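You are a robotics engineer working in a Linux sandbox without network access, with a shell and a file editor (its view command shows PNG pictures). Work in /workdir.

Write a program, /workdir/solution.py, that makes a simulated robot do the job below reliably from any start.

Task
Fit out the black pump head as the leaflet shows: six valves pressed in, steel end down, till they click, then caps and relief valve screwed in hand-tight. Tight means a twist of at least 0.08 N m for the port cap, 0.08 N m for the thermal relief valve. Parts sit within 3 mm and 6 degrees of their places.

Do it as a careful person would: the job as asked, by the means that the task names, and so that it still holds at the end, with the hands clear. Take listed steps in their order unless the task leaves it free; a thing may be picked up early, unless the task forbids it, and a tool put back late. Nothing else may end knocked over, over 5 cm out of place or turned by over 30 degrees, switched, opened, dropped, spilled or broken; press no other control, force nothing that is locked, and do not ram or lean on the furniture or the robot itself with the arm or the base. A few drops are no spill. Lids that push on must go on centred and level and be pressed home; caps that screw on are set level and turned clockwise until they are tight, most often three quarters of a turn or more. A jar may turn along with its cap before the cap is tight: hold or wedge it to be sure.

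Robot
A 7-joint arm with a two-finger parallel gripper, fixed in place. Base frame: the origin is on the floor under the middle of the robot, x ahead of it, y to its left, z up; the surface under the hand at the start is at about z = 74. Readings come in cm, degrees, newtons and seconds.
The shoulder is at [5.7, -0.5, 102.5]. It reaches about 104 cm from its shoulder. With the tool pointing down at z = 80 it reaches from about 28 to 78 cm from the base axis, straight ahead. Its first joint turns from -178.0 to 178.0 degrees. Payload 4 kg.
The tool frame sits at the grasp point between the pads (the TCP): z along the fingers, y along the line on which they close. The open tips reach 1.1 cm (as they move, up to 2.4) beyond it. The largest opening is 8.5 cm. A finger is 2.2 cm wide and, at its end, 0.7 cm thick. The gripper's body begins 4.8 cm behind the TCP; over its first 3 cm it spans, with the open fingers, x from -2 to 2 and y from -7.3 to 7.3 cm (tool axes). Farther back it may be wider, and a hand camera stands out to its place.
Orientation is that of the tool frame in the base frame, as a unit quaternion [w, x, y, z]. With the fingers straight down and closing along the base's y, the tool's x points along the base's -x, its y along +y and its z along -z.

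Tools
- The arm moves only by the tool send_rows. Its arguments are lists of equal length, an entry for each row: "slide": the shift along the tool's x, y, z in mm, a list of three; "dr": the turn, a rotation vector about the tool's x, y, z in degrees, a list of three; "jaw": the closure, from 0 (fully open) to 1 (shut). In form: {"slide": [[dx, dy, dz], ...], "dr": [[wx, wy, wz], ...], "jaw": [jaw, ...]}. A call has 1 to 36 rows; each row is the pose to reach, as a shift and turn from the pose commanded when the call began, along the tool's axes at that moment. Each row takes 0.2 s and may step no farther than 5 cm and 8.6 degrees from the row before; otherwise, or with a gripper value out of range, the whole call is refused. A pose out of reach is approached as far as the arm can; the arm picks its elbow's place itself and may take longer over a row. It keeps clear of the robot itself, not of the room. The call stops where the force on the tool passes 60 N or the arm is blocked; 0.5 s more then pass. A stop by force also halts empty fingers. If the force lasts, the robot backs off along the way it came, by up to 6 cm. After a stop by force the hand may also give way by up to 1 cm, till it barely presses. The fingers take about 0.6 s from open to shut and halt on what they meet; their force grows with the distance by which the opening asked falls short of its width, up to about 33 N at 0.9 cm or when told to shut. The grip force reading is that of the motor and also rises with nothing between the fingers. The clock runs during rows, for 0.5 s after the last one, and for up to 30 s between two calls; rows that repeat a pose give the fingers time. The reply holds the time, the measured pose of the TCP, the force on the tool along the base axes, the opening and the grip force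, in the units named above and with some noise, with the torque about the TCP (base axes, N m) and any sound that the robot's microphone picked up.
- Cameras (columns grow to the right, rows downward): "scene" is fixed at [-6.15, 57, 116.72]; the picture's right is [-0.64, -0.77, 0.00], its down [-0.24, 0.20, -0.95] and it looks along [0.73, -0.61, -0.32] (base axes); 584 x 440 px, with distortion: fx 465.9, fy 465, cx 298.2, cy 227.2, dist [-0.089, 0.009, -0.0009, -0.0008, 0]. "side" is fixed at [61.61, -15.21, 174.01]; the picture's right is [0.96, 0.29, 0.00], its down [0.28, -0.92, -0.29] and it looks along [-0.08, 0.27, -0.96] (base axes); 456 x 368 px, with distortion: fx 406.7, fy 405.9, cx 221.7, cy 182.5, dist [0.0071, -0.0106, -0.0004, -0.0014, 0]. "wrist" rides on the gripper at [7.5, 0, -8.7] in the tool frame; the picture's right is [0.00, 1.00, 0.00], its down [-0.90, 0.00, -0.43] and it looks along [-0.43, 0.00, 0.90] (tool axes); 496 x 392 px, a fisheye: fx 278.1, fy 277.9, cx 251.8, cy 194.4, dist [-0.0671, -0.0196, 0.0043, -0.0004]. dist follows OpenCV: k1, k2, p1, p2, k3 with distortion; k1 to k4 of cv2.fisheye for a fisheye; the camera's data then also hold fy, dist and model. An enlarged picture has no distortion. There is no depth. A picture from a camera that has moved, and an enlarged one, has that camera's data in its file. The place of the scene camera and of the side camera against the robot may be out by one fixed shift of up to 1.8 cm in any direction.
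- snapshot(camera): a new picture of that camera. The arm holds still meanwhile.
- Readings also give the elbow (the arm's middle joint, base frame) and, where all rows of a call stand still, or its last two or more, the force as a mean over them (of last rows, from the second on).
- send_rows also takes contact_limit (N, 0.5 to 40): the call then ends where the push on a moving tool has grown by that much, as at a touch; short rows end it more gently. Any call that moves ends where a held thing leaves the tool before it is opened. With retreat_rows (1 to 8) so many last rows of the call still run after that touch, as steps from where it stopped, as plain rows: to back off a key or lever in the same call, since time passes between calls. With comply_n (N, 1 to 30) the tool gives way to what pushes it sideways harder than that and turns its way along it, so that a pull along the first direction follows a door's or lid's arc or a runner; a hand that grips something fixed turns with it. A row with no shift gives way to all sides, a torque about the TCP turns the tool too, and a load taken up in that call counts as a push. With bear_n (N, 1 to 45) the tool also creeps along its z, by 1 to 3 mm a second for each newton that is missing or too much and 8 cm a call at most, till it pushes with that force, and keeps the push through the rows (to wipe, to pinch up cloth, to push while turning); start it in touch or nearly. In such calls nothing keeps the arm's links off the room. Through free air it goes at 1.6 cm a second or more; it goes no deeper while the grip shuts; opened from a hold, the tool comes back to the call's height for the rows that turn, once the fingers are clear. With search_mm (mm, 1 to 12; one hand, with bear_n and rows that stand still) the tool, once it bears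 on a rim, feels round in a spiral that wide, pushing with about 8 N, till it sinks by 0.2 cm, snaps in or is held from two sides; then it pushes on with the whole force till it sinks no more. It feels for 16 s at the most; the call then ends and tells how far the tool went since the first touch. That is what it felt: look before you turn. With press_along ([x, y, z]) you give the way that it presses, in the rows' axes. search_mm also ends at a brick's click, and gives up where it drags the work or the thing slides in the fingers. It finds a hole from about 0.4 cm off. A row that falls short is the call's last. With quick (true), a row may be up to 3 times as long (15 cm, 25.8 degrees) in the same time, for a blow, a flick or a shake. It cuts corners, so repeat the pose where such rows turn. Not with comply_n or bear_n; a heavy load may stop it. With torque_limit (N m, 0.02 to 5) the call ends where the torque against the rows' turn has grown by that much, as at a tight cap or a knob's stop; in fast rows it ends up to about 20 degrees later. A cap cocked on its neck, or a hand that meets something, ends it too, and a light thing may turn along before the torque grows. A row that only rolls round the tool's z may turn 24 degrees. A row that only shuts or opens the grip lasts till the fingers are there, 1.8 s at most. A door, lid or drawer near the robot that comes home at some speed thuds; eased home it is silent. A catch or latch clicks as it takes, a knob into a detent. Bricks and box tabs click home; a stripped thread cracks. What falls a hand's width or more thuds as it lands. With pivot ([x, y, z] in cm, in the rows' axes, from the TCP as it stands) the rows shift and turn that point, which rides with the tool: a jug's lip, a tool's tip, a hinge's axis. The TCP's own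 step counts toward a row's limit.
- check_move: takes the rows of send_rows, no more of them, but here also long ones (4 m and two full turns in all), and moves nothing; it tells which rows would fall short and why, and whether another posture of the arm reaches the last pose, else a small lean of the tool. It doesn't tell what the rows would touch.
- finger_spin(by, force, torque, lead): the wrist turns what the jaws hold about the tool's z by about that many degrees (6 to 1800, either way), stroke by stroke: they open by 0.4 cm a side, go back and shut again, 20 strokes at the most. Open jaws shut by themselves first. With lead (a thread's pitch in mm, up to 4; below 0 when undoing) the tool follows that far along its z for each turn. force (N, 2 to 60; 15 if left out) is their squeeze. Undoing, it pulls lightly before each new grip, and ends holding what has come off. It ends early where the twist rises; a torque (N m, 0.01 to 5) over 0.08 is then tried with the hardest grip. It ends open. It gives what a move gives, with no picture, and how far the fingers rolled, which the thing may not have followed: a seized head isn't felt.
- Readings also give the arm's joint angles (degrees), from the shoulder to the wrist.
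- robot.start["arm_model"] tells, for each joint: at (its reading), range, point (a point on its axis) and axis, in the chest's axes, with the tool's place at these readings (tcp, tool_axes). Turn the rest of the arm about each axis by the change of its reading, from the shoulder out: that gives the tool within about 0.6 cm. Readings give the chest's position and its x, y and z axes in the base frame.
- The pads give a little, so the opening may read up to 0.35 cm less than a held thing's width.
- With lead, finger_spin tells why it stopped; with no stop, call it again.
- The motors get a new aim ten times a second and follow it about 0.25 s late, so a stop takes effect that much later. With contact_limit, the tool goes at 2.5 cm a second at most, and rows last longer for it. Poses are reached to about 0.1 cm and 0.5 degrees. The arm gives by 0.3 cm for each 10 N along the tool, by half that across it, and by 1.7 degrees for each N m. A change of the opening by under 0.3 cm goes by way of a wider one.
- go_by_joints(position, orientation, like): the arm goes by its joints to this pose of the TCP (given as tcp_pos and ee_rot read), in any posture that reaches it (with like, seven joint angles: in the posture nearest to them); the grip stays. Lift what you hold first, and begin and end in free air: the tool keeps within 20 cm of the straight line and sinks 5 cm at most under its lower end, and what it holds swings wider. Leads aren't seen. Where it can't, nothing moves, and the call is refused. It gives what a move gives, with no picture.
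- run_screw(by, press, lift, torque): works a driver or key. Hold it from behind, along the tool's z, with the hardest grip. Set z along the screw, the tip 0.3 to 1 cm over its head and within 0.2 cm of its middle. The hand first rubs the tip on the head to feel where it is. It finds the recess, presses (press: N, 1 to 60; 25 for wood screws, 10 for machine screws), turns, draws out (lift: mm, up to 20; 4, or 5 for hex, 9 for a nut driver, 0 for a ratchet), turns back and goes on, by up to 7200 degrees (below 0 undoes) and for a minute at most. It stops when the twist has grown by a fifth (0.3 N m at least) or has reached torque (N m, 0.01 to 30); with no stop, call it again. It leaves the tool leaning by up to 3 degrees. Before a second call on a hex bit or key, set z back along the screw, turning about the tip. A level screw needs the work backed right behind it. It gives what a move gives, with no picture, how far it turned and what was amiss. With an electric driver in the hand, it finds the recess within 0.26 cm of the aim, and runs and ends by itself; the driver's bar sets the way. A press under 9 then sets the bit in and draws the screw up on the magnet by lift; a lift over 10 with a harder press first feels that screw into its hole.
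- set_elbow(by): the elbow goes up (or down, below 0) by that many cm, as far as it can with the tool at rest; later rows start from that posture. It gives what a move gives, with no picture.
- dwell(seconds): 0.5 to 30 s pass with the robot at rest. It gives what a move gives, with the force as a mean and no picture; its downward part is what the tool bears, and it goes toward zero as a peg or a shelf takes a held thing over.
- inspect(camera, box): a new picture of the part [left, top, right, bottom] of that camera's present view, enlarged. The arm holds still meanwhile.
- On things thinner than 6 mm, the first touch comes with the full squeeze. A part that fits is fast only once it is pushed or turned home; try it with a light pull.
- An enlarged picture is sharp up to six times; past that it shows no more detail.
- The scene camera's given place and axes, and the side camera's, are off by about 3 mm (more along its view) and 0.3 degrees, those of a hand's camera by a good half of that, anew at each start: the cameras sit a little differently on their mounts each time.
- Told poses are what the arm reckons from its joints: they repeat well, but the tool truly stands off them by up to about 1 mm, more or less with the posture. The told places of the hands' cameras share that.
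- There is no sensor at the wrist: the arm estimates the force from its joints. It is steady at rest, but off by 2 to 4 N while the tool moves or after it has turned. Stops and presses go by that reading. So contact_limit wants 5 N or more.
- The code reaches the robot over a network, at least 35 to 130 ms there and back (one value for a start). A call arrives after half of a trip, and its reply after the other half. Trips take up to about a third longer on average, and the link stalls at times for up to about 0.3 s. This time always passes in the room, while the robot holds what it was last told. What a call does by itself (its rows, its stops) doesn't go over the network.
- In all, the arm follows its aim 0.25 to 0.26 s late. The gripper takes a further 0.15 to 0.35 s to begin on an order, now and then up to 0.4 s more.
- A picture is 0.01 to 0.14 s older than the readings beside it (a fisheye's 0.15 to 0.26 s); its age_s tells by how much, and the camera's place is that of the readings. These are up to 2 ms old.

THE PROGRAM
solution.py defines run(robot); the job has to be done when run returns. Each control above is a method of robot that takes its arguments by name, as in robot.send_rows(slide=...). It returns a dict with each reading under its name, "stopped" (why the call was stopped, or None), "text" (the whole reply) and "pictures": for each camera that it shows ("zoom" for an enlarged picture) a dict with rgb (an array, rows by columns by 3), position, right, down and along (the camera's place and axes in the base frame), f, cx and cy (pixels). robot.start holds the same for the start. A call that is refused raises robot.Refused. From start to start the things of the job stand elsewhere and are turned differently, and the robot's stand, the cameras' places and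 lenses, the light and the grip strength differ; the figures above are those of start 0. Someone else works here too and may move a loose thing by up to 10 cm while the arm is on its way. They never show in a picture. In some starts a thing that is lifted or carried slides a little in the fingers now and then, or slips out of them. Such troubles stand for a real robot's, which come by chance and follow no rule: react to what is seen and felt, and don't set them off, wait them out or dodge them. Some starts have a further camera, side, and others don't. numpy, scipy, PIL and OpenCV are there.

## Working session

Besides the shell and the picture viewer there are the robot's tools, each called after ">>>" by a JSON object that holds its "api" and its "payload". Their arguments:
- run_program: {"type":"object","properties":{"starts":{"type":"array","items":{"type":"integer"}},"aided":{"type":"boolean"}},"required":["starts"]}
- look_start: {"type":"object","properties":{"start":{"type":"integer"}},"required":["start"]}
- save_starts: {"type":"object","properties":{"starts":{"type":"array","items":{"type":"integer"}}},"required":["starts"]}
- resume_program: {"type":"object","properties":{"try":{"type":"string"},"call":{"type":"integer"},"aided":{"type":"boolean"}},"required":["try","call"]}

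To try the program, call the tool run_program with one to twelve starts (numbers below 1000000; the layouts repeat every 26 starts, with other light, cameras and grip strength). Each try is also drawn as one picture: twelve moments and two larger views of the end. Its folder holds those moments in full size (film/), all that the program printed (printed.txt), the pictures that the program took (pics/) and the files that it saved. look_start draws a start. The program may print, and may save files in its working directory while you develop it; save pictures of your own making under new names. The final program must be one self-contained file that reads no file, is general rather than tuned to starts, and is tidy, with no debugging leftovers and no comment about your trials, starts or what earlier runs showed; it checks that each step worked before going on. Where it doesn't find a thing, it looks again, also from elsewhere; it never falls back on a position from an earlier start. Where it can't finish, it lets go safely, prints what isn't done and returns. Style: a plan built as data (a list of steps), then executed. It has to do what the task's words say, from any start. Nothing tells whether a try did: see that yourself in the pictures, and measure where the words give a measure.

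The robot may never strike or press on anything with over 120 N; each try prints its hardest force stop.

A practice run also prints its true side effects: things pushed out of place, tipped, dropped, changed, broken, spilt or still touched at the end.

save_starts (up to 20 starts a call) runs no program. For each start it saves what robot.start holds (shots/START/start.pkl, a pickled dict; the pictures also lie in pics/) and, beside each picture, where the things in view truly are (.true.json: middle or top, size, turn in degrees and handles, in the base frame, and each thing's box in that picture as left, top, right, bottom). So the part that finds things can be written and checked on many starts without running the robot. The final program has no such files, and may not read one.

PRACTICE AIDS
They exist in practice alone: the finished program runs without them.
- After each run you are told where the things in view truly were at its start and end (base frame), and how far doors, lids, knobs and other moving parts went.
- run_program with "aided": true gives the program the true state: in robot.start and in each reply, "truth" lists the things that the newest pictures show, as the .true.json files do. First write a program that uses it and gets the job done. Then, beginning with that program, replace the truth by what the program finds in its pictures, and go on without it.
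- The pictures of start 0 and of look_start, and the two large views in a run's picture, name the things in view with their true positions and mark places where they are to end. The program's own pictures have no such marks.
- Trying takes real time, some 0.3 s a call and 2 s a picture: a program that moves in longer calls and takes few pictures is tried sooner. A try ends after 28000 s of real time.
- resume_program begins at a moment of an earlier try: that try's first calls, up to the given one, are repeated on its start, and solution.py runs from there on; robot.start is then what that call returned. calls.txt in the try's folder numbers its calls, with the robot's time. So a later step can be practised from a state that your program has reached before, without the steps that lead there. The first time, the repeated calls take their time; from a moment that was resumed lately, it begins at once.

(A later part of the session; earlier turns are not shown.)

>>> {"api": "run_program", "payload": {"starts": [1,2,3,4,5,6,7,8,9,10,11,12], "aided": true}}

```text
start 1: the program ran to its end; ended at 247 s after 189 calls; force stops 0; side effects: none; picture: runs/008_start1/film.png
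truly, at the start (base frame, cm): check valve middle [75.1, 34.2, 75.2], turned -138.0 degrees; check valve middle [39.0, 26.7, 75.2], turned -15.0 degrees; check valve middle [42.7, 20.2, 75.2], turned 80.0 degrees; check valve middle [65.1, 41.9, 75.2], turned 0.0 degrees; check valve middle [47.6, 32.6, 75.2], turned 89.0 degrees; check valve middle [62.8, 45.9, 75.2], turned -146.0 degrees; port cap middle [58.5, 4.1, 75.1], turned 55.0 degrees; port cap middle [46.9, 23.3, 75.1], turned 113.0 degrees; port cap middle [57.7, 48.0, 75.1], turned -51.0 degrees; port cap middle [61.7, 13.7, 75.1], turned 104.0 degrees; port cap middle [73.5, 13.4, 75.1], turned 141.0 degrees; port cap middle [54.6, 11.5, 75.1], turned -84.0 degrees; thermal relief valve middle [49.9, 38.4, 76.1], turned 79.0 degrees
truly, at the end (base frame, cm): check valve middle [60.6, 33.2, 79.5], turned -133.0 degrees; check valve middle [57.1, 29.6, 79.5], turned 78.0 degrees; check valve middle [60.6, 26.4, 79.8], turned -1.0 degrees; check valve middle [63.6, 23.1, 79.5], turned 73.0 degrees; check valve middle [67.1, 26.7, 79.6], turned -180.0 degrees; port cap middle [63.9, 29.9, 80.5], turned 78.0 degrees; port cap middle [57.1, 29.6, 80.5], turned 114.0 degrees; port cap middle [60.6, 33.2, 80.5], turned -63.0 degrees; port cap middle [56.9, 13.6, 75.1], turned -154.0 degrees; port cap middle [65.8, 25.2, 81.2], turned 137.0 degrees; port cap middle [63.6, 23.1, 80.5], turned -71.0 degrees; thermal relief valve middle [71.8, 37.2, 75.1], turned 151.0 degrees; oil seal middle [81.0, 7.4, 74.4], turned 140.0 degrees; ceramic plunger middle [85.5, 12.4, 75.5], turned 140.0 degrees; plunger nut middle [90.0, 16.3, 74.6], turned 140.0 degrees; oil seal middle [85.1, 3.3, 74.4], turned -177.0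 degrees
66, -4]  
   held [0.03 0.03 2.65] tilt 1 yaw -71.0 [63.4, 23.0, 82.3]
  #172 send_rows{'contact_limit': 6} t=228.1 p=[63.51, 23.13, 83.19] F=[-0.1, 4.1, -0.7] w=2.68 g=22.7 q=[21, 53, -2, 63, 1, 64, -4] stopped in row 6: the force on the tool changed by as much as was asked; the commanded pose now lies on the row's line, as far along as the tool got 
   held [0.06 0.07 2.69] tilt 0 yaw -71.0 [63.6, 23.1, 80.5]
   end err [0.05 0.1  0.01]
  #173 send_rows t=229.3 p=[63.35, 23.04, 83.27] F=[0.0, -0.1, 1.6] w=4.05 g=0.1 q=[21, 53, -2, 63, 2, 64, -4]  
  #174 send_rows t=230.2 p=[63.36, 23.02, 86.52] F=[-0.5, -0.6, 0.8] w=4.05 g=0.1 q=[21, 51, -2, 61, 2, 68, -4]  
   held [ 0.26 -0.03  6.02] tilt 0 yaw -71.0 [63.6, 23.1, 80.5]
== relief 6
  #175 send_rows t=232.3 p=[46.77, 35.72, 86.51] F=[-0.6, 2.5, -0.1] w=3.25 g=0.0 q=[37, 42, -7, 80, 6, 59, -5]  
   grasp gap 3.69 yaw 0 lean 0
  #177 send_rows t=233.9 p=[49.78, 38.32, 82.57] F=[0.0, 1.5, 0.5] w=3.25 g=0.0 q=[38, 49, -7, 73, 6, 59, -4]  
   held [ 0.2  -0.03  6.47] tilt 0 yaw 79.0 [49.9, 38.4, 76.1]
  #179 send_rows{'contact_limit': 8} t=235.8 p=[49.79, 38.29, 79.59] F=[-1.3, -0.7, 0.5] w=3.25 g=0.0 q=[38, 52, -6, 74, 7, 55, -5]  
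  #180 send_rows t=237.2 p=[49.79, 38.29, 79.61] F=[-0.6, -1.0, 0.7] w=1.73 g=22.3 q=[38, 52, -6, 74, 7, 55, -5]  
   held [ 0.19 -0.04  3.41] tilt 1 yaw 80.0 [49.9, 38.4, 76.2]
  #182 send_rows t=238.7 p=[49.8, 38.28, 87.95] F=[-1.2, -2.1, -1.5] w=1.73 g=22.9 q=[38, 46, -7, 69, 6, 66, -4]  
   held [0.12 0.03 3.45] tilt 1 yaw 79.0 [49.9, 38.3, 84.5]
  #183 send_rows t=241.1 p=[66.55, 32.6, 86.75] F=[-0.1, -1.6, 0.0] w=1.73 g=22.8 q=[28, 64, -4, 32, 4, 85, -1]  
   held [0.17 0.05 3.45] tilt 1 yaw 67.0 [66.7, 32.6, 83.3]
  #185 send_rows{'contact_limit': 6} t=243.1 p=[66.56, 32.64, 85.36] F=[0.1, 1.4, 1.1] w=1.67 g=22.6 q=[27, 64, -4, 34, 4, 83, -1] stopped in row 7: the force on the tool changed by as much as was asked; the commanded pose now lies on the row's line, as far along as the tool got 
   held [0.14 0.08 3.46] tilt 2 yaw 66.0 [66.7, 32.6, 81.9]
   end err [-0.07 -0.09  0.35]
  #186 send_rows t=244.4 p=[66.56, 32.64, 85.35] F=[0.2, 1.7, 0.7] w=3.0 g=0.0 q=[27, 64, -4, 33, 4, 83, -1]  
  #187 send_rows t=245.2 p=[66.48, 32.61, 88.45] F=[-0.9, 1.7, -2.3] w=3.0 g=0.0 q=[27, 63, -4, 31, 3, 86, -1]  
   held [ 6.94 -1.53 13.31] tilt 95 yaw 151.0 [71.8, 37.2, 75.1]
  #188 send_rows t=246.9 p=[58.35, 26.3, 89.96] F=[0.8, 0.5, -1.5] w=8.51 g=0.2 q=[24, 44, -4, 67, 3, 68, -2]

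start 2: the program ran to its end; ended at 232 s after 187 calls; force stops 0; side effects: none; picture: runs/008_start2/film.png
truly, at the start (base frame, cm): check valve middle [30.7, 40.9, 75.2], turned 61.0 degrees; check valve middle [36.6, 52.4, 75.2], turned 119.0 degrees; check valve middle [56.9, 29.8, 75.2], turned 78.0 degrees; check valve middle [29.6, 32.4, 75.2], turned -129.0 degrees; check valve middle [46.6, 62.2, 75.2], turned -161.0 degrees; check valve middle [42.0, 50.7, 75.2], turned 155.0 degrees; port cap middle [43.7, 19.2, 75.1], turned 11.0 degrees; port cap middle [58.9, 56.3, 75.1], turned 169.0 degrees; port cap middle [58.5, 22.1, 75.1], turned -57.0 degrees; port cap middle [45.9, 54.1, 75.1], turned -150.0 degrees; port cap middle [53.4, 49.9, 75.1], turned -74.0 degrees; port cap middle [67.6, 36.5, 75.1], turned -23.0 degrees; thermal relief valve middle [52.0, 19.3, 76.1], turned -54.0 degrees
truly, at the end (base frame, cm): check valve middle [44.3, 39.1, 79.5], turned 45.0 degrees; check valve middle [44.6, 32.3, 79.6], turned 98.0 degrees; check valve middle [47.9, 35.6, 79.5], turned 77.0 degrees; check valve middle [51.1, 38.8, 79.5], turned -142.0 degrees; check valve middle [41.1, 35.9, 79.6], turned -167.0 degrees; check valve middle [47.6, 42.4, 79.6], turned 139.0 degrees; port cap middle [44.3, 39.1, 80.5], turned 30.0 degrees; port cap middle [41.1, 35.9, 80.5], turned 167.0 degrees; port cap middle [44.6, 32.3, 80.5], turned -40.0 degrees; port cap middle [51.1, 38.8, 80.5], turned -167.0 degrees; port cap middle [47.9, 35.6, 80.5], turned -78.0 degrees; port cap middle [47.6, 42.4, 80.5], turned -8.0 degrees; thermal relief valve middle [53.0, 15.9, 75.1], turned 27.0 degrees; valve leaflet middle [24.6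, 62.2, 87.3], turned 50.0 degrees; ceramic plunger middle [61.9, 60.8, 75.5], turned -130.0 degrees; oil seal middle [66.9, 56.3, 74.4], turned -130.0 degrees
aw -54.0 [51.9, 20.0, 76.7]
  #182 send_rows t=225.6 p=[51.76, 19.92, 87.99] F=[-0.5, 3.9, -0.5] w=0.0 g=18.5 q=[21, 35, -3, 90, 1, 55, 0] stopped in row 2: the held thing left the tool; the commanded pose is now the measured one 
   held [-0.51  4.3  12.85] tilt 95 yaw 27.0 [53.0, 15.9, 75.1]
   LOST
  #183 dwell{'seconds': 2} t=228.2 p=[51.93, 19.5, 87.99] F=[2.6, 0.3, 0.7] w=0.0 g=18.5 q=[21, 35, -3, 90, 2, 55, -1]  
  #184 send_rows t=230.0 p=[51.89, 19.61, 95.02] F=[1.6, 0.6, -0.6] w=8.53 g=0.0 q=[22, 30, -3, 84, 2, 66, -1]  
[{'name': 'check valve', 'centre': [44.3, 39.1, 79.5], 'size': [1.9, 1.9, 2.4], 'yaw': 45.0, 'tilt': 0, 'foot_top_z': [78.3, 80.7]}, {'name': 'check valve', 'centre': [44.6, 32.3, 79.6], 'size': [1.9, 1.9, 2.4], 'yaw': 98.0, 'tilt': 0, 'foot_top_z': [78.4, 80.8]}, {'name': 'check valve', 'centre': [47.9, 35.6, 79.5], 'size': [1.9, 1.9, 2.4], 'yaw': 77.0, 'tilt': 0, 'foot_top_z': [78.3, 80.7]}, {'name': 'check valve', 'centre': [51.1, 38.8, 79.5], 'size': [1.9, 1.9, 2.4], 'yaw': -142.0, 'tilt': 0, 'foot_top_z': [78.3, 80.7]}, {'name': 'check valve', 'centre': [41.1, 35.9, 79.6], 'size': [1.9, 1.9, 2.4], 'yaw': -167.0, 'tilt': 0, 'foot_top_z': [78.4, 80.8]}, {'name': 'check valve', 'centre': [47.6, 42.4, 79.6], 'size': [1.9, 1.9, 2.4], 'yaw': 139.0, 'tilt': 0, 'foot_top_z': [78.4, 80.8]}, {'name': 'port cap', 'centre': [44.3, 39.1, 80.5], 'size': [2.7, 3.1, 2.2], 'yaw': 30.0, 'tilt': 0, 'foot_top_z': [79.4, 81.6]}, {'name': 'port cap', 'centre': [41.1, 35.9, 80.5], 'size': [2.7, 3.1, 2.2], 'yaw': 167.0, 'tilt': 0, 'foot_top_z': [79.4, 81.6]}, {'name': 'port cap', 'centre': [44.6, 32.3, 80.5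], 'size': [2.7, 3.1, 2.2], 'yaw': -40.0, 'tilt': 0, 'foot_top_z': [79.4, 81.6]}, {'name': 'port cap', 'centre': [51.1, 38.8, 80.5], 'size': [2.7, 3.1, 2.2], 'yaw': -167.0, 'tilt': 0, 'foot_top_z': [79.4, 81.6]}, {'name': 'port cap', 'centre': [47.9, 35.6, 80.5], 'size': [2.7, 3.1, 2.2], 'yaw': -78.0, 'tilt': 0, 'foot_top_z': [79.4, 81.6]}, {'name': 'port cap', 'centre': [47.6, 42.4, 80.5], 'size': [2.7, 3.1, 2.2], 'yaw': -8.0, 'tilt': 0, 'foot_top_z': [79.4, 81.6]}, {'name': 'thermal relief valve', 'centre': [53.0, 15.9, 75.1], 'size': [2.5, 2.2, 4.3], 'yaw': 27.0, 'tilt': 95, 'foot_top_z': [73.2, 76.9]}, {'name': 'oil seal', 'centre': [66.9, 56.3, 74.4], 'size': [2.4, 2.4, 0.9], 'yaw': -130.0, 'tilt': 0, 'foot_top_z': [74.0, 74.9]}]
  #186 send_rows t=232.0 p=[43.56, 34.32, 89.88] F=[1.5, 0.2, -0.8] w=8.53 g=0.1 q=[38, 35, -8, 86, 6, 59, -5]

start 3: the program ran to its end; ended at 235 s after 187 calls; force stops 0; side effects: none; picture: runs/008_start3/film.png
truly, at the start (base frame, cm): check valve middle [51.0, -1.5, 75.2], turned -155.0 degrees; check valve middle [40.5, -16.1, 75.2], turned -1.0 degrees; check valve middle [41.2, -7.3, 75.2], turned 162.0 degrees; check valve middle [65.6, -7.1, 75.2], turned 12.0 degrees; check valve middle [65.2, -1.2, 75.2], turned -45.0 degrees; check valve middle [44.8, -18.2, 75.2], turned 164.0 degrees; port cap middle [42.4, -29.6, 75.1], turned -27.0 degrees; port cap middle [67.0, -33.7, 75.1], turned 132.0 degrees; port cap middle [70.2, -11.8, 75.1], turned 28.0 degrees; port cap middle [49.5, -32.3, 75.1], turned -22.0 degrees; port cap middle [47.6, -42.8, 75.1], turned -106.0 degrees; port cap middle [67.7, -27.6, 75.1], turned 0.0 degrees; thermal relief valve middle [56.7, -1.3, 76.1], turned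 -54.0 degrees
truly, at the end (base frame, cm): check valve middle [56.3, -19.0, 79.5], turned -174.0 degrees; check valve middle [51.3, -14.4, 79.5], turned 6.0 degrees; check valve middle [51.3, -23.3, 79.8], turned 145.0 degrees; check valve middle [56.3, -14.4, 79.5], turned 2.0 degrees; check valve middle [56.3, -23.5, 79.6], turned -66.0 degrees; check valve middle [51.3, -18.9, 79.6], turned 172.0 degrees; port cap middle [56.3, -19.0, 80.5], turned -8.0 degrees; port cap middle [56.3, -14.4, 80.5], turned 145.0 degrees; port cap middle [51.3, -14.4, 80.5], turned 21.0 degrees; port cap middle [49.5, -32.3, 75.1], turned -22.0 degrees; port cap middle [51.2, -19.9, 81.0], turned -87.0 degrees; port cap middle [51.1, -29.5, 75.3], turned 50.0 degrees; thermal relief valve middle [59.0, -16.9, 80.8], turned -145.0 degrees; oil seal middle [52.5, -47.1, 74.4], turned 95.0 degrees; ceramic plunger middle [59.2, -46.7, 75.5], turned 95.0 degrees; valve leaflet middle [85.4, -24.4, 87.3], turned -85.0 degrees
tilt': 47, 'foot_top_z': [79.2, 82.9]}, {'name': 'port cap', 'centre': [51.1, -29.5, 75.3], 'size': [2.7, 3.1, 2.2], 'yaw': 50.0, 'tilt': 90, 'foot_top_z': [73.3, 77.4]}, {'name': 'thermal relief valve', 'centre': [56.7, -1.3, 76.1], 'size': [2.5, 2.2, 4.3], 'yaw': -54.0, 'tilt': 0, 'foot_top_z': [74.0, 78.3]}, {'name': 'ceramic plunger', 'centre': [59.2, -46.7, 75.5], 'size': [1.6, 1.6, 3.0], 'yaw': 95.0, 'tilt': 0, 'foot_top_z': [74.0, 77.0]}, {'name': 'oil seal', 'centre': [52.5, -47.1, 74.4], 'size': [2.4, 2.4, 0.9], 'yaw': 95.0, 'tilt': 0, 'foot_top_z': [74.0, 74.9]}, {'name': 'plunger nut', 'centre': [65.2, -47.1, 74.6], 'size': [1.3, 1.5, 1.2], 'yaw': 95.0, 'tilt': 0, 'foot_top_z': [74.0, 75.2]}]
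== relief 6
  #173 send_rows t=220.6 p=[52.78, -1.14, 86.35] F=[0.8, 0.7, -1.0] w=3.24 g=0.1 q=[-4, 34, -4, 97, 3, 51, -3]  
   grasp gap 5.04 yaw 0 lean 0
  #175 send_rows t=222.2 p=[56.8, -1.25, 82.34] F=[0.0, 0.5, -1.4] w=3.24 g=0.1 q=[-4, 41, -3, 90, 3, 49, -2]  
   held [-0.01  0.04  6.24] tilt 0 yaw -54.0 [56.7, -1.3, 76.1]
  #177 send_rows{'contact_limit': 8} t=224.0 p=[56.78, -1.31, 79.26] F=[1.0, -0.2, 0.8] w=3.24 g=0.0 q=[-4, 44, -3, 92, 3, 45, -2]  
  #178 send_rows t=225.4 p=[56.78, -1.32, 79.38] F=[0.7, -0.7, 0.6] w=1.67 g=38.3 q=[-4, 44, -3, 92, 3, 45, -2]  
   held [ 0.06 -0.03  3.18] tilt 0 yaw -54.0 [56.8, -1.3, 76.2]
  #180 send_rows t=226.8 p=[56.81, -1.25, 87.6] F=[0.4, 0.7, 0.2] w=1.67 g=38.4 q=[-4, 37, -4, 87, 3, 56, -2]  
   held [ 0.02 -0.06  3.2 ] tilt 1 yaw -54.0 [56.8, -1.2, 84.4]
  #181 send_rows t=229.3 p=[60.63, -19.11, 86.47] F=[0.8, -0.5, 1.7] w=1.67 g=37.7 q=[-18, 46, 2, 71, -1, 63, 1]  
   held [ 0.   -0.03  3.27] tilt 0 yaw -72.0 [60.6, -19.1, 83.2]
  #183 send_rows{'contact_limit': 6} t=231.0 p=[60.63, -19.16, 85.17] F=[-1.2, 1.1, 1.2] w=1.67 g=37.9 q=[-18, 47, 2, 72, -1, 62, 1] stopped in row 5: the force on the tool changed by as much as was asked; the commanded pose now lies on the row's line, as far along as the tool got 
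   held [-0.01 -0.07  3.27] tilt 0 yaw -72.0 [60.6, -19.1, 81.9]
   end err [ 0.08 -0.01  0.39]
  #184 send_rows t=232.2 p=[60.63, -19.16, 85.16] F=[-1.1, 0.7, 0.9] w=2.97 g=0.1 q=[-18, 47, 2, 72, -1, 62, 1]  
  #185 send_rows t=233.2 p=[60.66, -19.15, 88.56] F=[-0.3, 1.3, -0.7] w=2.97 g=0.1 q=[-19, 45, 2, 70, -1, 66, 1]  
   held [-2.25 -1.55  7.78] tilt 95 yaw -145.0 [59.0, -16.9, 80.8]
  #186 send_rows t=234.7 p=[50.04, -17.6, 89.97] F=[0.8, 1.5, -1.2] w=8.53 g=0.0 q=[-20, 31, 2, 94, -1, 55, 1]

start 4: the program ran to its end; ended at 250 s after 188 calls; force stops 0; side effects: none; picture: runs/008_start4/film.png
truly, at the start (base frame, cm): check valve middle [47.8, 14.6, 75.2], turned -85.0 degrees; check valve middle [75.2, 33.0, 75.2], turned -45.0 degrees; check valve middle [61.3, 40.5, 75.2], turned 80.0 degrees; check valve middle [52.0, 35.9, 75.2], turned 133.0 degrees; check valve middle [72.3, 29.1, 75.2], turned -29.0 degrees; check valve middle [78.9, 28.4, 75.2], turned 29.0 degrees; port cap middle [52.5, 2.1, 75.1], turned -12.0 degrees; port cap middle [71.8, 10.7, 75.1], turned 18.0 degrees; port cap middle [46.7, 19.6, 75.1], turned 136.0 degrees; port cap middle [55.2, 9.8, 75.1], turned 5.0 degrees; port cap middle [46.6, 31.2, 75.1], turned -103.0 degrees; port cap middle [73.5, 20.3, 75.1], turned 43.0 degrees; thermal relief valve middle [68.2, 37.3, 76.1], turned 116.0 degrees
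truly, at the end (base frame, cm): check valve middle [60.3, 26.4, 79.5], turned -76.0 degrees; check valve middle [63.6, 23.2, 79.6], turned -51.0 degrees; check valve middle [53.5, 26.1, 79.5], turned 73.0 degrees; check valve middle [60.0, 19.6, 79.6], turned 116.0 degrees; check valve middle [56.8, 22.8, 79.7], turned -19.0 degrees; check valve middle [57.1, 29.6, 79.5], turned 43.0 degrees; port cap middle [60.4, 27.2, 81.0], turned 10.0 degrees; port cap middle [63.6, 23.1, 80.5], turned 32.0 degrees; port cap middle [53.5, 26.1, 80.5], turned 132.0 degrees; port cap middle [60.7, 21.6, 81.2], turned -17.0 degrees; port cap middle [55.9, 24.5, 81.2], turned -145.0 degrees; port cap middle [57.1, 29.6, 80.5], turned 56.0 degrees; thermal relief valve middle [69.9, 28.2, 75.4], turned 150.0 degrees; oil seal middle [77.5, 3.8, 74.4], turned 140.0 degrees; ceramic plunger middle [82.0, 8.8, 75.5], turned 140.0 degrees; plunger nut middle [86.5, 12.8, 74.6], turned 140.0 degrees
   0.02 2.71] tilt 0 yaw 13.0 [60.0, 19.8, 82.3]
  #171 send_rows{'contact_limit': 6} t=231.8 p=[60.08, 19.75, 84.77] F=[0.3, -0.8, 1.4] w=2.74 g=36.5 q=[16, 47, -9, 74, 7, 60, 19] stopped in row 3: the force on the tool changed by as much as was asked; the commanded pose now lies on the row's line, as far along as the tool got 
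   held [ 0.05 -0.03  2.77] tilt 0 yaw 13.0 [60.1, 19.8, 82.0]
   end err [ 0.05 -0.    1.54]
  #172 send_rows t=233.1 p=[60.08, 19.75, 84.76] F=[-0.3, 0.1, 1.5] w=4.03 g=0.0 q=[16, 47, -9, 74, 7, 60, 19]  
  #173 send_rows t=233.9 p=[59.95, 19.79, 86.47] F=[-0.3, -0.9, -0.6] w=4.03 g=0.0 q=[16, 45, -9, 73, 7, 62, 19]  
   held [ 1.79 -0.8   5.27] tilt 90 yaw -17.0 [60.7, 21.6, 81.2]
== relief 6
  #174 send_rows t=235.9 p=[64.67, 35.23, 86.47] F=[0.8, -0.6, -1.4] w=3.26 g=0.1 q=[30, 63, -5, 35, 4, 82, -1]  
   grasp gap 4.54 yaw 0 lean 6
  #176 send_rows t=237.4 p=[67.87, 37.17, 82.54] F=[0.6, -0.2, 0.4] w=3.26 g=0.2 q=[30, 66, -4, 37, 4, 72, -2]  
   held [-0.32  0.06  6.44] tilt 0 yaw 116.0 [68.2, 37.3, 76.1]
  #178 send_rows{'contact_limit': 8} t=239.3 p=[67.91, 37.22, 79.49] F=[-1.4, -0.7, -1.3] w=3.26 g=0.0 q=[30, 67, -4, 38, 4, 68, -2]  
  #179 send_rows t=241.0 p=[67.9, 37.21, 79.47] F=[-0.4, -2.0, -1.6] w=1.7 g=36.7 q=[30, 67, -4, 38, 4, 68, -2]  
   held [-0.07 -0.07  3.28] tilt 1 yaw 115.0 [68.1, 37.4, 76.2]
  #181 send_rows t=242.5 p=[67.9, 37.2, 87.84] F=[-0.7, -0.4, -1.1] w=1.7 g=36.8 q=[30, 64, -4, 31, 4, 80, -1]  
   held [-0.12  0.02  3.35] tilt 1 yaw 115.0 [68.1, 37.3, 84.5]
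  #182 send_rows t=244.5 p=[62.9, 29.46, 86.65] F=[-0.4, 1.4, 0.6] w=1.7 g=37.2 q=[25, 50, -5, 64, 4, 61, -2]  
   held [-0.12 -0.03  3.36] tilt 1 yaw 112.0 [63.1, 29.6, 83.3]
  #184 send_rows{'contact_limit': 6} t=246.6 p=[62.98, 29.46, 85.24] F=[-1.3, -0.2, -1.9] w=1.7 g=37.0 q=[25, 50, -4, 65, 4, 59, -2] stopped in row 7: the force on the tool changed by as much as was asked; the commanded pose now lies on the row's line, as far along as the tool got 
   held [-0.08 -0.03  3.25] tilt 2 yaw 112.0 [63.2, 29.6, 82.0]
   end err [0.02 0.02 0.37]
  #185 send_rows t=247.8 p=[62.88, 29.47, 85.24] F=[-0.9, 0.2, -0.9] w=2.96 g=0.1 q=[25, 50, -4, 65, 4, 59, -2]  
  #186 send_rows t=248.7 p=[62.82, 29.42, 88.45] F=[-1.3, -1.2, -2.6] w=2.96 g=0.1 q=[25, 48, -5, 63, 4, 63, -2]  
   held [ 0.4   3.83 10.25] tilt 166 yaw 4.0 [65.9, 26.7, 78.3]
  #187 send_rows t=250.2 p=[54.78, 23.12, 90.03] F=[0.4, -1.9, -0.3] w=8.51 g=0.0 q=[22, 39, -5, 79, 3, 63, -3]

start 5: the program ran to its end; ended at 242 s after 188 calls; force stops 0; side effects: none; picture: runs/008_start5/film.png
truly, at the start (base frame, cm): check valve middle [62.2, 11.7, 75.2], turned 59.0 degrees; check valve middle [51.5, 10.8, 75.2], turned 143.0 degrees; check valve middle [75.6, 35.5, 75.2], turned 145.0 degrees; check valve middle [43.6, 35.8, 75.2], turned 179.0 degrees; check valve middle [50.3, 18.4, 75.2], turned -24.0 degrees; check valve middle [41.6, 28.2, 75.2], turned 21.0 degrees; port cap middle [53.9, 6.0, 75.1], turned -154.0 degrees; port cap middle [74.4, 16.8, 75.1], turned 179.0 degrees; port cap middle [33.2, 27.1, 75.1], turned 115.0 degrees; port cap middle [84.4, 21.3, 75.1], turned 101.0 degrees; port cap middle [70.1, 36.8, 75.1], turned 133.0 degrees; port cap middle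 [66.5, 1.3, 75.1], turned -41.0 degrees; thermal relief valve middle [69.5, 30.9, 76.1], turned -46.0 degrees; oil seal middle [77.5, 3.8, 74.4], turned 140.0 degrees; oil seal middle [81.6, -0.3, 74.4], turned -177.0 degrees; oil seal middle [85.7, -4.4, 74.4], turned 152.0 degrees
truly, at the end (base frame, cm): check valve middle [60.4, 26.4, 79.6], turned 76.0 degrees; check valve middle [53.5, 26.1, 79.5], turned 158.0 degrees; check valve middle [57.1, 29.6, 79.5], turned 148.0 degrees; check valve middle [63.6, 23.1, 79.5], turned 158.0 degrees; check valve middle [57.0, 22.8, 79.8], turned 10.0 degrees; check valve middle [60.0, 19.6, 79.5], turned 3.0 degrees; port cap middle [58.4, 26.9, 81.2], turned -126.0 degrees; port cap middle [52.8, 26.6, 81.0], turned -157.0 degrees; port cap middle [60.0, 19.6, 80.5], turned 90.0 degrees; port cap middle [57.1, 29.6, 80.5], turned 119.0 degrees; port cap middle [63.6, 23.1, 80.5], turned 125.0 degrees; port cap middle [57.2, 22.1, 81.3], turned -9.0 degrees; thermal relief valve middle [67.7, 25.7, 75.9], turned -176.0 degrees; oil seal middle [77.5, 3.8, 74.4], turned 140.0 degrees; ceramic plunger middle [82.0, 8.8, 75.5], turned 140.0 degrees; plunger nut middle [86.5, 12.8, 74.6], turned 140.0 degrees
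 held [0.11 0.04 2.91] tilt 0 yaw 90.0 [59.8, 19.6, 82.3]
  #171 send_rows{'contact_limit': 6} t=224.7 p=[59.89, 19.55, 83.38] F=[0.2, -1.2, -0.6] w=2.72 g=34.8 q=[22, 47, 4, 75, -4, 58, -17] stopped in row 7: the force on the tool changed by as much as was asked; the commanded pose now lies on the row's line, as far along as the tool got 
   held [ 0.12 -0.04  2.88] tilt 0 yaw 90.0 [60.0, 19.6, 80.5]
   end err [ 0.08 -0.11 -0.03]
  #172 send_rows t=226.0 p=[59.74, 19.67, 83.35] F=[-1.7, -0.2, -0.5] w=4.0 g=0.1 q=[22, 47, 4, 75, -4, 58, -17]  
  #173 send_rows t=226.8 p=[59.67, 19.65, 86.54] F=[-2.3, -1.3, -0.7] w=4.0 g=0.1 q=[22, 45, 4, 73, -4, 62, -17]  
   held [0.38 0.04 6.04] tilt 0 yaw 90.0 [60.0, 19.6, 80.5]
== relief 6
  #174 send_rows t=228.5 p=[65.73, 29.31, 86.47] F=[-2.8, -1.4, -1.9] w=3.2 g=0.0 q=[26, 59, -1, 44, 0, 78, 0]  
   grasp gap 2.44 yaw 0 lean 2
  #176 send_rows t=230.0 p=[69.27, 30.96, 82.46] F=[-1.5, -0.1, -0.2] w=3.2 g=0.1 q=[26, 67, 0, 34, 0, 78, 0]  
   held [-0.    0.15  6.36] tilt 0 yaw -46.0 [69.5, 30.9, 76.1]
  #178 send_rows{'contact_limit': 8} t=231.8 p=[69.23, 31.01, 79.39] F=[-0.8, 0.6, 0.3] w=3.2 g=0.0 q=[26, 68, 0, 36, 0, 74, 0]  
  #179 send_rows t=233.2 p=[69.22, 31.0, 79.46] F=[-0.3, -0.1, -0.5] w=1.72 g=34.5 q=[26, 68, 0, 36, 0, 74, 0]  
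   held [ 0.12 -0.01  3.26] tilt 1 yaw -47.0 [69.4, 31.1, 76.2]
  #181 send_rows t=234.6 p=[69.3, 31.02, 87.74] F=[0.4, 0.3, -1.7] w=1.72 g=34.8 q=[26, 66, 0, 27, 0, 86, 0]  
   held [0.13 0.02 3.24] tilt 1 yaw -47.0 [69.5, 31.1, 84.5]
  #182 send_rows t=236.3 p=[62.72, 29.61, 86.64] F=[0.2, 0.3, -0.8] w=1.72 g=34.8 q=[27, 53, -1, 57, 1, 69, -1]  
   held [ 0.11 -0.    3.24] tilt 1 yaw -46.0 [62.9, 29.7, 83.4]
  #184 send_rows{'contact_limit': 6} t=238.2 p=[62.75, 29.64, 85.25] F=[-2.0, 0.1, -0.3] w=1.72 g=34.5 q=[27, 54, -1, 58, 1, 67, -1] stopped in row 6: the force on the tool changed by as much as was asked; the commanded pose now lies on the row's line, as far along as the tool got 
   held [0.07 0.01 3.25] tilt 1 yaw -46.0 [62.9, 29.7, 82.0]
   end err [-0.12  0.16  0.39]
  #185 send_rows t=239.4 p=[62.75, 29.64, 85.24] F=[-1.2, 0.4, -0.5] w=2.96 g=0.1 q=[27, 54, -1, 58, 1, 67, -1]  
  #186 send_rows t=240.1 p=[62.68, 29.59, 88.45] F=[-0.5, -1.4, -0.6] w=2.96 g=0.0 q=[27, 52, -1, 55, 1, 72, -1]  
   held [ 2.14  4.58 10.11] tilt 154 yaw -170.0 [66.9, 26.6, 78.4]
  #187 send_rows t=241.7 p=[54.79, 22.85, 90.03] F=[-0.5, -0.7, -0.4] w=8.52 g=0.1 q=[24, 38, -2, 80, 1, 62, 0]

start 6: the program ran to its end; ended at 259 s after 187 calls; force stops 0; side effects: none; picture: runs/008_start6/film.png
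truly, at the start (base frame, cm): check valve middle [43.6, 3.4, 75.2], turned 99.0 degrees; check valve middle [69.4, 24.5, 75.2], turned 120.0 degrees; check valve middle [80.3, 16.7, 75.2], turned -53.0 degrees; check valve middle [47.5, 9.1, 75.2], turned -158.0 degrees; check valve middle [55.1, -2.4, 75.2], turned -128.0 degrees; check valve middle [59.5, 32.6, 75.2], turned 175.0 degrees; port cap middle [78.0, 3.9, 75.1], turned 7.0 degrees; port cap middle [56.4, -13.2, 75.1], turned -105.0 degrees; port cap middle [82.6, 11.3, 75.1], turned -48.0 degrees; port cap middle [74.9, 8.6, 75.1], turned -45.0 degrees; port cap middle [52.2, 12.1, 75.1], turned 144.0 degrees; port cap middle [77.8, -13.2, 75.1], turned -87.0 degrees; thermal relief valve middle [46.4, 17.0, 76.1], turned 42.0 degrees
truly, at the end (base frame, cm): check valve middle [63.9, 15.8, 79.5], turned 110.0 degrees; check valve middle [67.1, 12.8, 79.8], turned 112.0 degrees; check valve middle [60.6, 19.0, 79.5], turned -47.0 degrees; check valve middle [49.5, 1.3, 75.2], turned -159.0 degrees; check valve middle [63.6, 9.1, 79.7], turned -127.0 degrees; check valve middle [60.3, 12.2, 79.5], turned 146.0 degrees; port cap middle [63.9, 14.9, 81.0], turned 13.0 degrees; port cap middle [57.1, 15.5, 80.5], turned -73.0 degrees; port cap middle [60.6, 19.0, 80.5], turned -38.0 degrees; port cap middle [60.2, 11.5, 81.0], turned -35.0 degrees; port cap middle [63.3, 8.1, 81.0], turned 145.0 degrees; port cap middle [67.0, 12.5, 81.4], turned -64.0 degrees; thermal relief valve middle [67.2, 19.5, 81.4], turned 28.0 degrees; oil seal middle [81.0, -6.8, 74.4], turned 140.0 degrees; ceramic plunger middle [85.5, -1.8, 75.5], turned 140.0 degrees; valve leaflet middle [83.7, 37.0, 87.3], turned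 -44.0 degrees
.04 -0.07  2.7 ] tilt 0 yaw 138.0 [63.5, 8.9, 82.3]
  #170 send_rows{'contact_limit': 6} t=239.1 p=[63.61, 8.95, 84.65] F=[0.0, 2.8, 0.6] w=2.68 g=41.0 q=[2, 48, -13, 72, 11, 61, 32] stopped in row 4: the force on the tool changed by as much as was asked; the commanded pose now lies on the row's line, as far along as the tool got 
   held [ 0.02 -0.03  2.65] tilt 0 yaw 138.0 [63.6, 9.0, 82.0]
   end err [0.05 0.14 1.45]
  #171 send_rows t=240.4 p=[63.53, 8.83, 84.64] F=[0.7, 1.5, -0.6] w=4.03 g=0.1 q=[2, 48, -13, 72, 11, 61, 32]  
  #172 send_rows t=241.2 p=[63.54, 8.81, 86.46] F=[1.1, 1.6, -1.0] w=4.03 g=0.0 q=[2, 47, -13, 71, 11, 63, 32]  
   held [-0.69  0.28  5.46] tilt 50 yaw 145.0 [63.3, 8.1, 81.0]
== relief 6
  #173 send_rows t=243.5 p=[42.58, 15.21, 86.42] F=[1.9, 1.6, 0.0] w=3.24 g=0.1 q=[17, 26, -8, 112, 5, 43, -5]  
   grasp gap 3.46 yaw 0 lean 0
  #175 send_rows t=245.1 p=[46.29, 16.77, 82.41] F=[1.1, 0.5, 1.0] w=3.24 g=0.0 q=[18, 34, -7, 106, 6, 40, -5]  
   held [ 0.18 -0.2   6.31] tilt 0 yaw 42.0 [46.4, 17.0, 76.1]
  #177 send_rows{'contact_limit': 8} t=247.1 p=[46.27, 16.78, 79.34] F=[-0.8, 0.6, -0.7] w=3.24 g=0.0 q=[18, 38, -6, 107, 7, 36, -6]  
  #178 send_rows t=248.6 p=[46.28, 16.77, 79.44] F=[-1.0, -0.1, -1.0] w=1.73 g=41.1 q=[18, 38, -6, 107, 7, 36, -6]  
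   held [ 0.16 -0.09  3.24] tilt 2 yaw 42.0 [46.4, 16.9, 76.2]
  #180 send_rows t=250.2 p=[46.33, 16.76, 87.79] F=[-0.8, 0.3, -2.5] w=1.73 g=40.8 q=[17, 29, -8, 103, 5, 49, -4]  
   held [ 0.12 -0.12  3.29] tilt 2 yaw 42.0 [46.4, 16.9, 84.5]
  #181 send_rows t=252.8 p=[66.55, 18.23, 86.59] F=[-0.4, -0.4, -0.4] w=1.73 g=40.9 q=[15, 53, -4, 56, 4, 71, -2]  
   held [ 0.15 -0.04  3.29] tilt 2 yaw 36.0 [66.7, 18.3, 83.3]
  #183 send_rows{'contact_limit': 6} t=254.9 p=[66.6, 18.29, 85.19] F=[-0.2, 1.0, -0.3] w=1.73 g=40.9 q=[15, 54, -4, 57, 4, 69, -2] stopped in row 6: the force on the tool changed by as much as was asked; the commanded pose now lies on the row's line, as far along as the tool got 
   held [ 0.12 -0.09  3.19] tilt 1 yaw 35.0 [66.7, 18.4, 82.0]
   end err [-0.04 -0.08  0.35]
  #184 send_rows t=256.3 p=[66.49, 18.26, 85.22] F=[0.2, 0.7, -0.3] w=3.08 g=0.1 q=[15, 54, -4, 58, 4, 69, -2]  
  #185 send_rows t=257.2 p=[66.52, 18.27, 88.48] F=[1.2, -0.1, -2.1] w=3.08 g=0.0 q=[15, 52, -4, 55, 4, 73, -2]  
   held [ 1.   -1.    7.08] tilt 30 yaw 28.0 [67.2, 19.5, 81.4]
  #186 send_rows t=258.8 p=[58.05, 12.84, 90.01] F=[-0.3, 1.1, -0.3] w=8.51 g=0.0 q=[11, 38, -5, 80, 3, 62, -2]

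start 7: the program ran to its end; ended at 249 s after 188 calls; force stops 0; side effects: none; picture: runs/008_start7/film.png
truly, at the start (base frame, cm): check valve middle [36.5, -33.2, 75.2], turned 137.0 degrees; check valve middle [57.9, -11.3, 75.2], turned 36.0 degrees; check valve middle [51.3, -9.0, 75.2], turned -84.0 degrees; check valve middle [70.7, -8.9, 75.2], turned 146.0 degrees; check valve middle [59.3, -6.7, 75.2], turned -139.0 degrees; check valve middle [66.2, -3.1, 75.2], turned -21.0 degrees; port cap middle [68.7, -35.4, 75.1], turned 91.0 degrees; port cap middle [54.4, -40.0, 75.1], turned 106.0 degrees; port cap middle [61.8, -44.9, 75.1], turned 16.0 degrees; port cap middle [42.7, -31.7, 75.1], turned -168.0 degrees; port cap middle [41.8, -19.3, 75.1], turned 38.0 degrees; port cap middle [68.2, -45.7, 75.1], turned 46.0 degrees; thermal relief valve middle [45.6, -13.2, 76.1], turned 42.0 degrees
truly, at the end (base frame, cm): check valve middle [56.3, -24.0, 79.5], turned 161.0 degrees; check valve middle [51.3, -19.4, 79.5], turned 25.0 degrees; check valve middle [51.3, -28.6, 79.6], turned -109.0 degrees; check valve middle [56.3, -19.4, 79.6], turned 151.0 degrees; check valve middle [51.3, -24.0, 79.6], turned -158.0 degrees; check valve middle [56.3, -28.6, 79.6], turned -48.0 degrees; port cap middle [56.3, -24.0, 80.5], turned 95.0 degrees; port cap middle [51.3, -19.4, 80.5], turned 122.0 degrees; port cap middle [65.0, -26.9, 75.1], turned 76.0 degrees; port cap middle [51.8, -23.3, 81.1], turned -167.0 degrees; port cap middle [53.0, -27.7, 81.1], turned -9.0 degrees; port cap middle [59.9, -16.3, 76.3], turned 15.0 degrees; thermal relief valve middle [60.5, -24.0, 81.5], turned 35.0 degrees; oil seal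 middle [52.5, -52.1, 74.4], turned 95.0 degrees; ceramic plunger middle [59.2, -51.7, 75.5], turned 95.0 degrees; plunger nut middle [65.2, -52.1, 74.6], turned 95.0 degrees
7] tilt 0 yaw 34.0 [51.5, -28.4, 82.3]
  #171 send_rows{'contact_limit': 6} t=229.4 p=[51.5, -28.46, 84.73] F=[1.0, -0.3, -0.6] w=2.67 g=26.0 q=[-25, 42, 13, 84, -10, 56, -15] stopped in row 3: the force on the tool changed by as much as was asked; the commanded pose now lies on the row's line, as far along as the tool got 
   held [0.04 0.02 2.73] tilt 0 yaw 34.0 [51.5, -28.5, 82.0]
   end err [ 0.03 -0.02  1.51]
  #172 send_rows t=230.7 p=[51.47, -28.37, 84.74] F=[1.4, -1.7, -1.5] w=4.05 g=0.0 q=[-25, 42, 13, 84, -10, 56, -15]  
  #173 send_rows t=231.5 p=[51.45, -28.4, 86.5] F=[0.4, -1.2, -0.8] w=4.05 g=0.1 q=[-25, 40, 13, 84, -10, 57, -15]  
   held [ 0.28 -1.65  5.41] tilt 90 yaw -9.0 [53.0, -27.7, 81.1]
== relief 6
  #174 send_rows t=233.5 p=[41.81, -11.85, 86.39] F=[0.0, -1.5, -0.5] w=3.24 g=0.1 q=[-16, 24, 3, 115, -2, 41, 2]  
   grasp gap 2.69 yaw 0 lean 0
  #176 send_rows t=235.1 p=[45.65, -13.1, 82.57] F=[1.1, -1.1, -0.2] w=3.24 g=0.0 q=[-16, 32, 3, 110, -2, 38, 2]  
   held [-0.06  0.1   6.47] tilt 0 yaw 42.0 [45.6, -13.2, 76.1]
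  #178 send_rows{'contact_limit': 8} t=237.0 p=[45.64, -13.09, 79.53] F=[-0.2, 0.1, 0.1] w=3.24 g=0.0 q=[-16, 35, 3, 112, -3, 33, 3]  
  #179 send_rows t=238.4 p=[45.65, -13.1, 79.56] F=[0.1, 0.4, 0.3] w=1.73 g=25.3 q=[-16, 35, 3, 112, -3, 33, 3]  
   held [0.06 0.08 3.36] tilt 1 yaw 42.0 [45.7, -13.2, 76.2]
  #181 send_rows t=239.9 p=[45.66, -13.1, 87.94] F=[-0.3, -0.3, -1.1] w=1.73 g=25.9 q=[-16, 26, 3, 107, -2, 47, 2]  
   held [0.05 0.08 3.44] tilt 1 yaw 42.0 [45.7, -13.2, 84.5]
  #182 send_rows t=242.6 p=[60.73, -23.74, 86.78] F=[-0.8, 0.7, -1.4] w=1.73 g=25.7 q=[-21, 48, 5, 67, -4, 65, 3]  
   held [0.08 0.04 3.38] tilt 1 yaw 37.0 [60.8, -23.8, 83.4]
  #184 send_rows{'contact_limit': 6} t=244.6 p=[60.7, -23.72, 85.35] F=[-0.1, -1.3, 1.9] w=1.73 g=25.9 q=[-21, 48, 5, 68, -4, 63, 3] stopped in row 6: the force on the tool changed by as much as was asked; the commanded pose now lies on the row's line, as far along as the tool got 
   held [0.03 0.08 3.35] tilt 1 yaw 37.0 [60.7, -23.8, 82.0]
   end err [-0.02  0.07  0.39]
  #185 send_rows t=245.9 p=[60.7, -23.72, 85.35] F=[0.6, -1.2, 1.0] w=3.0 g=0.1 q=[-21, 48, 5, 68, -4, 63, 3]  
  #186 send_rows t=246.7 p=[60.73, -23.72, 88.53] F=[-0.2, 0.2, 1.0] w=3.0 g=0.1 q=[-21, 46, 6, 66, -4, 67, 2]  
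   held [-0.13  0.34  7.03] tilt 0 yaw 35.0 [60.5, -24.0, 81.5]
  #187 send_rows t=248.8 p=[50.41, -22.09, 89.95] F=[0.2, -0.6, 1.3] w=8.53 g=0.0 q=[-23, 33, 6, 90, -4, 57, 4]

start 8: the program ran to its end; ended at 251 s after 187 calls; force stops 0; side effects: none; picture: runs/008_start8/film.png
truly, at the start (base frame, cm): check valve middle [44.8, -27.0, 75.2], turned -35.0 degrees; check valve middle [63.0, -13.0, 75.2], turned 38.0 degrees; check valve middle [39.5, -17.1, 75.2], turned 153.0 degrees; check valve middle [69.5, -24.5, 75.2], turned -61.0 degrees; check valve middle [65.2, -33.0, 75.2], turned 42.0 degrees; check valve middle [45.1, -12.0, 75.2], turned 5.0 degrees; port cap middle [53.9, -43.2, 75.1], turned 81.0 degrees; port cap middle [68.7, -40.0, 75.1], turned 98.0 degrees; port cap middle [36.0, -29.5, 75.1], turned -95.0 degrees; port cap middle [41.7, -34.6, 75.1], turned -38.0 degrees; port cap middle [62.4, -39.3, 75.1], turned 10.0 degrees; port cap middle [35.3, -36.6, 75.1], turned 158.0 degrees; thermal relief valve middle [57.3, -6.4, 76.1], turned 152.0 degrees
truly, at the end (base frame, cm): check valve middle [56.3, -23.9, 79.6], turned -43.0 degrees; check valve middle [51.3, -19.4, 79.5], turned 45.0 degrees; check valve middle [51.3, -28.6, 79.5], turned 148.0 degrees; check valve middle [56.3, -19.4, 79.5], turned -62.0 degrees; check valve middle [56.3, -28.6, 79.5], turned 46.0 degrees; check valve middle [51.3, -24.0, 79.6], turned -7.0 degrees; port cap middle [54.6, -25.0, 81.2], turned 141.0 degrees; port cap middle [56.3, -19.4, 80.5], turned 109.0 degrees; port cap middle [51.3, -19.4, 80.5], turned -74.0 degrees; port cap middle [40.8, -28.7, 75.3], turned 63.0 degrees; port cap middle [56.3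, -28.6, 80.5], turned 14.0 degrees; port cap middle [46.7, -26.3, 75.3], turned 180.0 degrees; thermal relief valve middle [60.5, -24.0, 81.5], turned 135.0 degrees; oil seal middle [59.8, -39.8, 74.4], turned 114.0 degrees; ceramic plunger middle [59.2, -51.7, 75.5], turned 95.0 degrees; valve leaflet middle [86.6, -25.7, 87.3], turned -99.0 degrees
yaw': 14.0, 'tilt': 0, 'foot_top_z': [79.4, 81.6]}, {'name': 'port cap', 'centre': [46.7, -26.3, 75.3], 'size': [2.7, 3.1, 2.2], 'yaw': 180.0, 'tilt': 90, 'foot_top_z': [73.3, 77.4]}, {'name': 'thermal relief valve', 'centre': [57.3, -6.4, 76.1], 'size': [2.5, 2.2, 4.3], 'yaw': 152.0, 'tilt': 0, 'foot_top_z': [74.0, 78.3]}, {'name': 'oil seal', 'centre': [59.8, -39.8, 74.4], 'size': [2.4, 2.4, 0.9], 'yaw': 114.0, 'tilt': 0, 'foot_top_z': [74.0, 74.9]}, {'name': 'ceramic plunger', 'centre': [59.2, -51.7, 75.5], 'size': [1.6, 1.6, 3.0], 'yaw': 95.0, 'tilt': 0, 'foot_top_z': [74.0, 77.0]}, {'name': 'plunger nut', 'centre': [65.2, -52.1, 74.6], 'size': [1.3, 1.5, 1.2], 'yaw': 95.0, 'tilt': 0, 'foot_top_z': [74.0, 75.2]}]
== relief 6
  #173 send_rows t=235.7 p=[53.34, -5.84, 86.52] F=[-1.1, -0.2, 0.0] w=3.25 g=0.0 q=[-7, 34, 0, 96, 0, 51, 0]  
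   grasp gap 4.86 yaw 0 lean 0
  #175 send_rows t=237.3 p=[57.28, -6.37, 82.58] F=[-0.8, 0.0, 0.3] w=3.25 g=0.1 q=[-7, 41, 0, 89, 0, 49, 0]  
   held [0.02 0.01 6.48] tilt 0 yaw 152.0 [57.3, -6.4, 76.1]
  #177 send_rows{'contact_limit': 8} t=239.2 p=[57.35, -6.36, 79.6] F=[-0.4, 0.0, 0.6] w=3.25 g=0.0 q=[-7, 44, 0, 90, 0, 45, 0]  
  #178 send_rows t=240.6 p=[57.35, -6.36, 79.62] F=[-0.5, -0.2, 0.9] w=1.71 g=29.1 q=[-7, 44, 0, 90, 0, 45, 0]  
   held [-0.05  0.04  3.42] tilt 1 yaw 152.0 [57.3, -6.4, 76.2]
  #180 send_rows t=242.2 p=[57.25, -6.34, 88.05] F=[-0.8, 0.0, -1.2] w=1.71 g=29.5 q=[-7, 37, 1, 86, 0, 57, 0]  
   held [-0.04  0.06  3.45] tilt 1 yaw 152.0 [57.2, -6.4, 84.6]
  #181 send_rows t=244.6 p=[60.47, -23.99, 86.82] F=[-0.8, -0.7, 0.5] w=1.71 g=29.7 q=[-21, 47, 5, 68, -4, 65, 3]  
   held [-0.07  0.04  3.42] tilt 1 yaw 136.0 [60.4, -24.0, 83.4]
  #183 send_rows{'contact_limit': 6} t=246.6 p=[60.51, -23.96, 84.96] F=[0.2, 0.0, -0.3] w=1.71 g=30.1 q=[-22, 48, 5, 69, -4, 63, 3] stopped in row 7: the force on the tool changed by as much as was asked; the commanded pose now lies on the row's line, as far along as the tool got 
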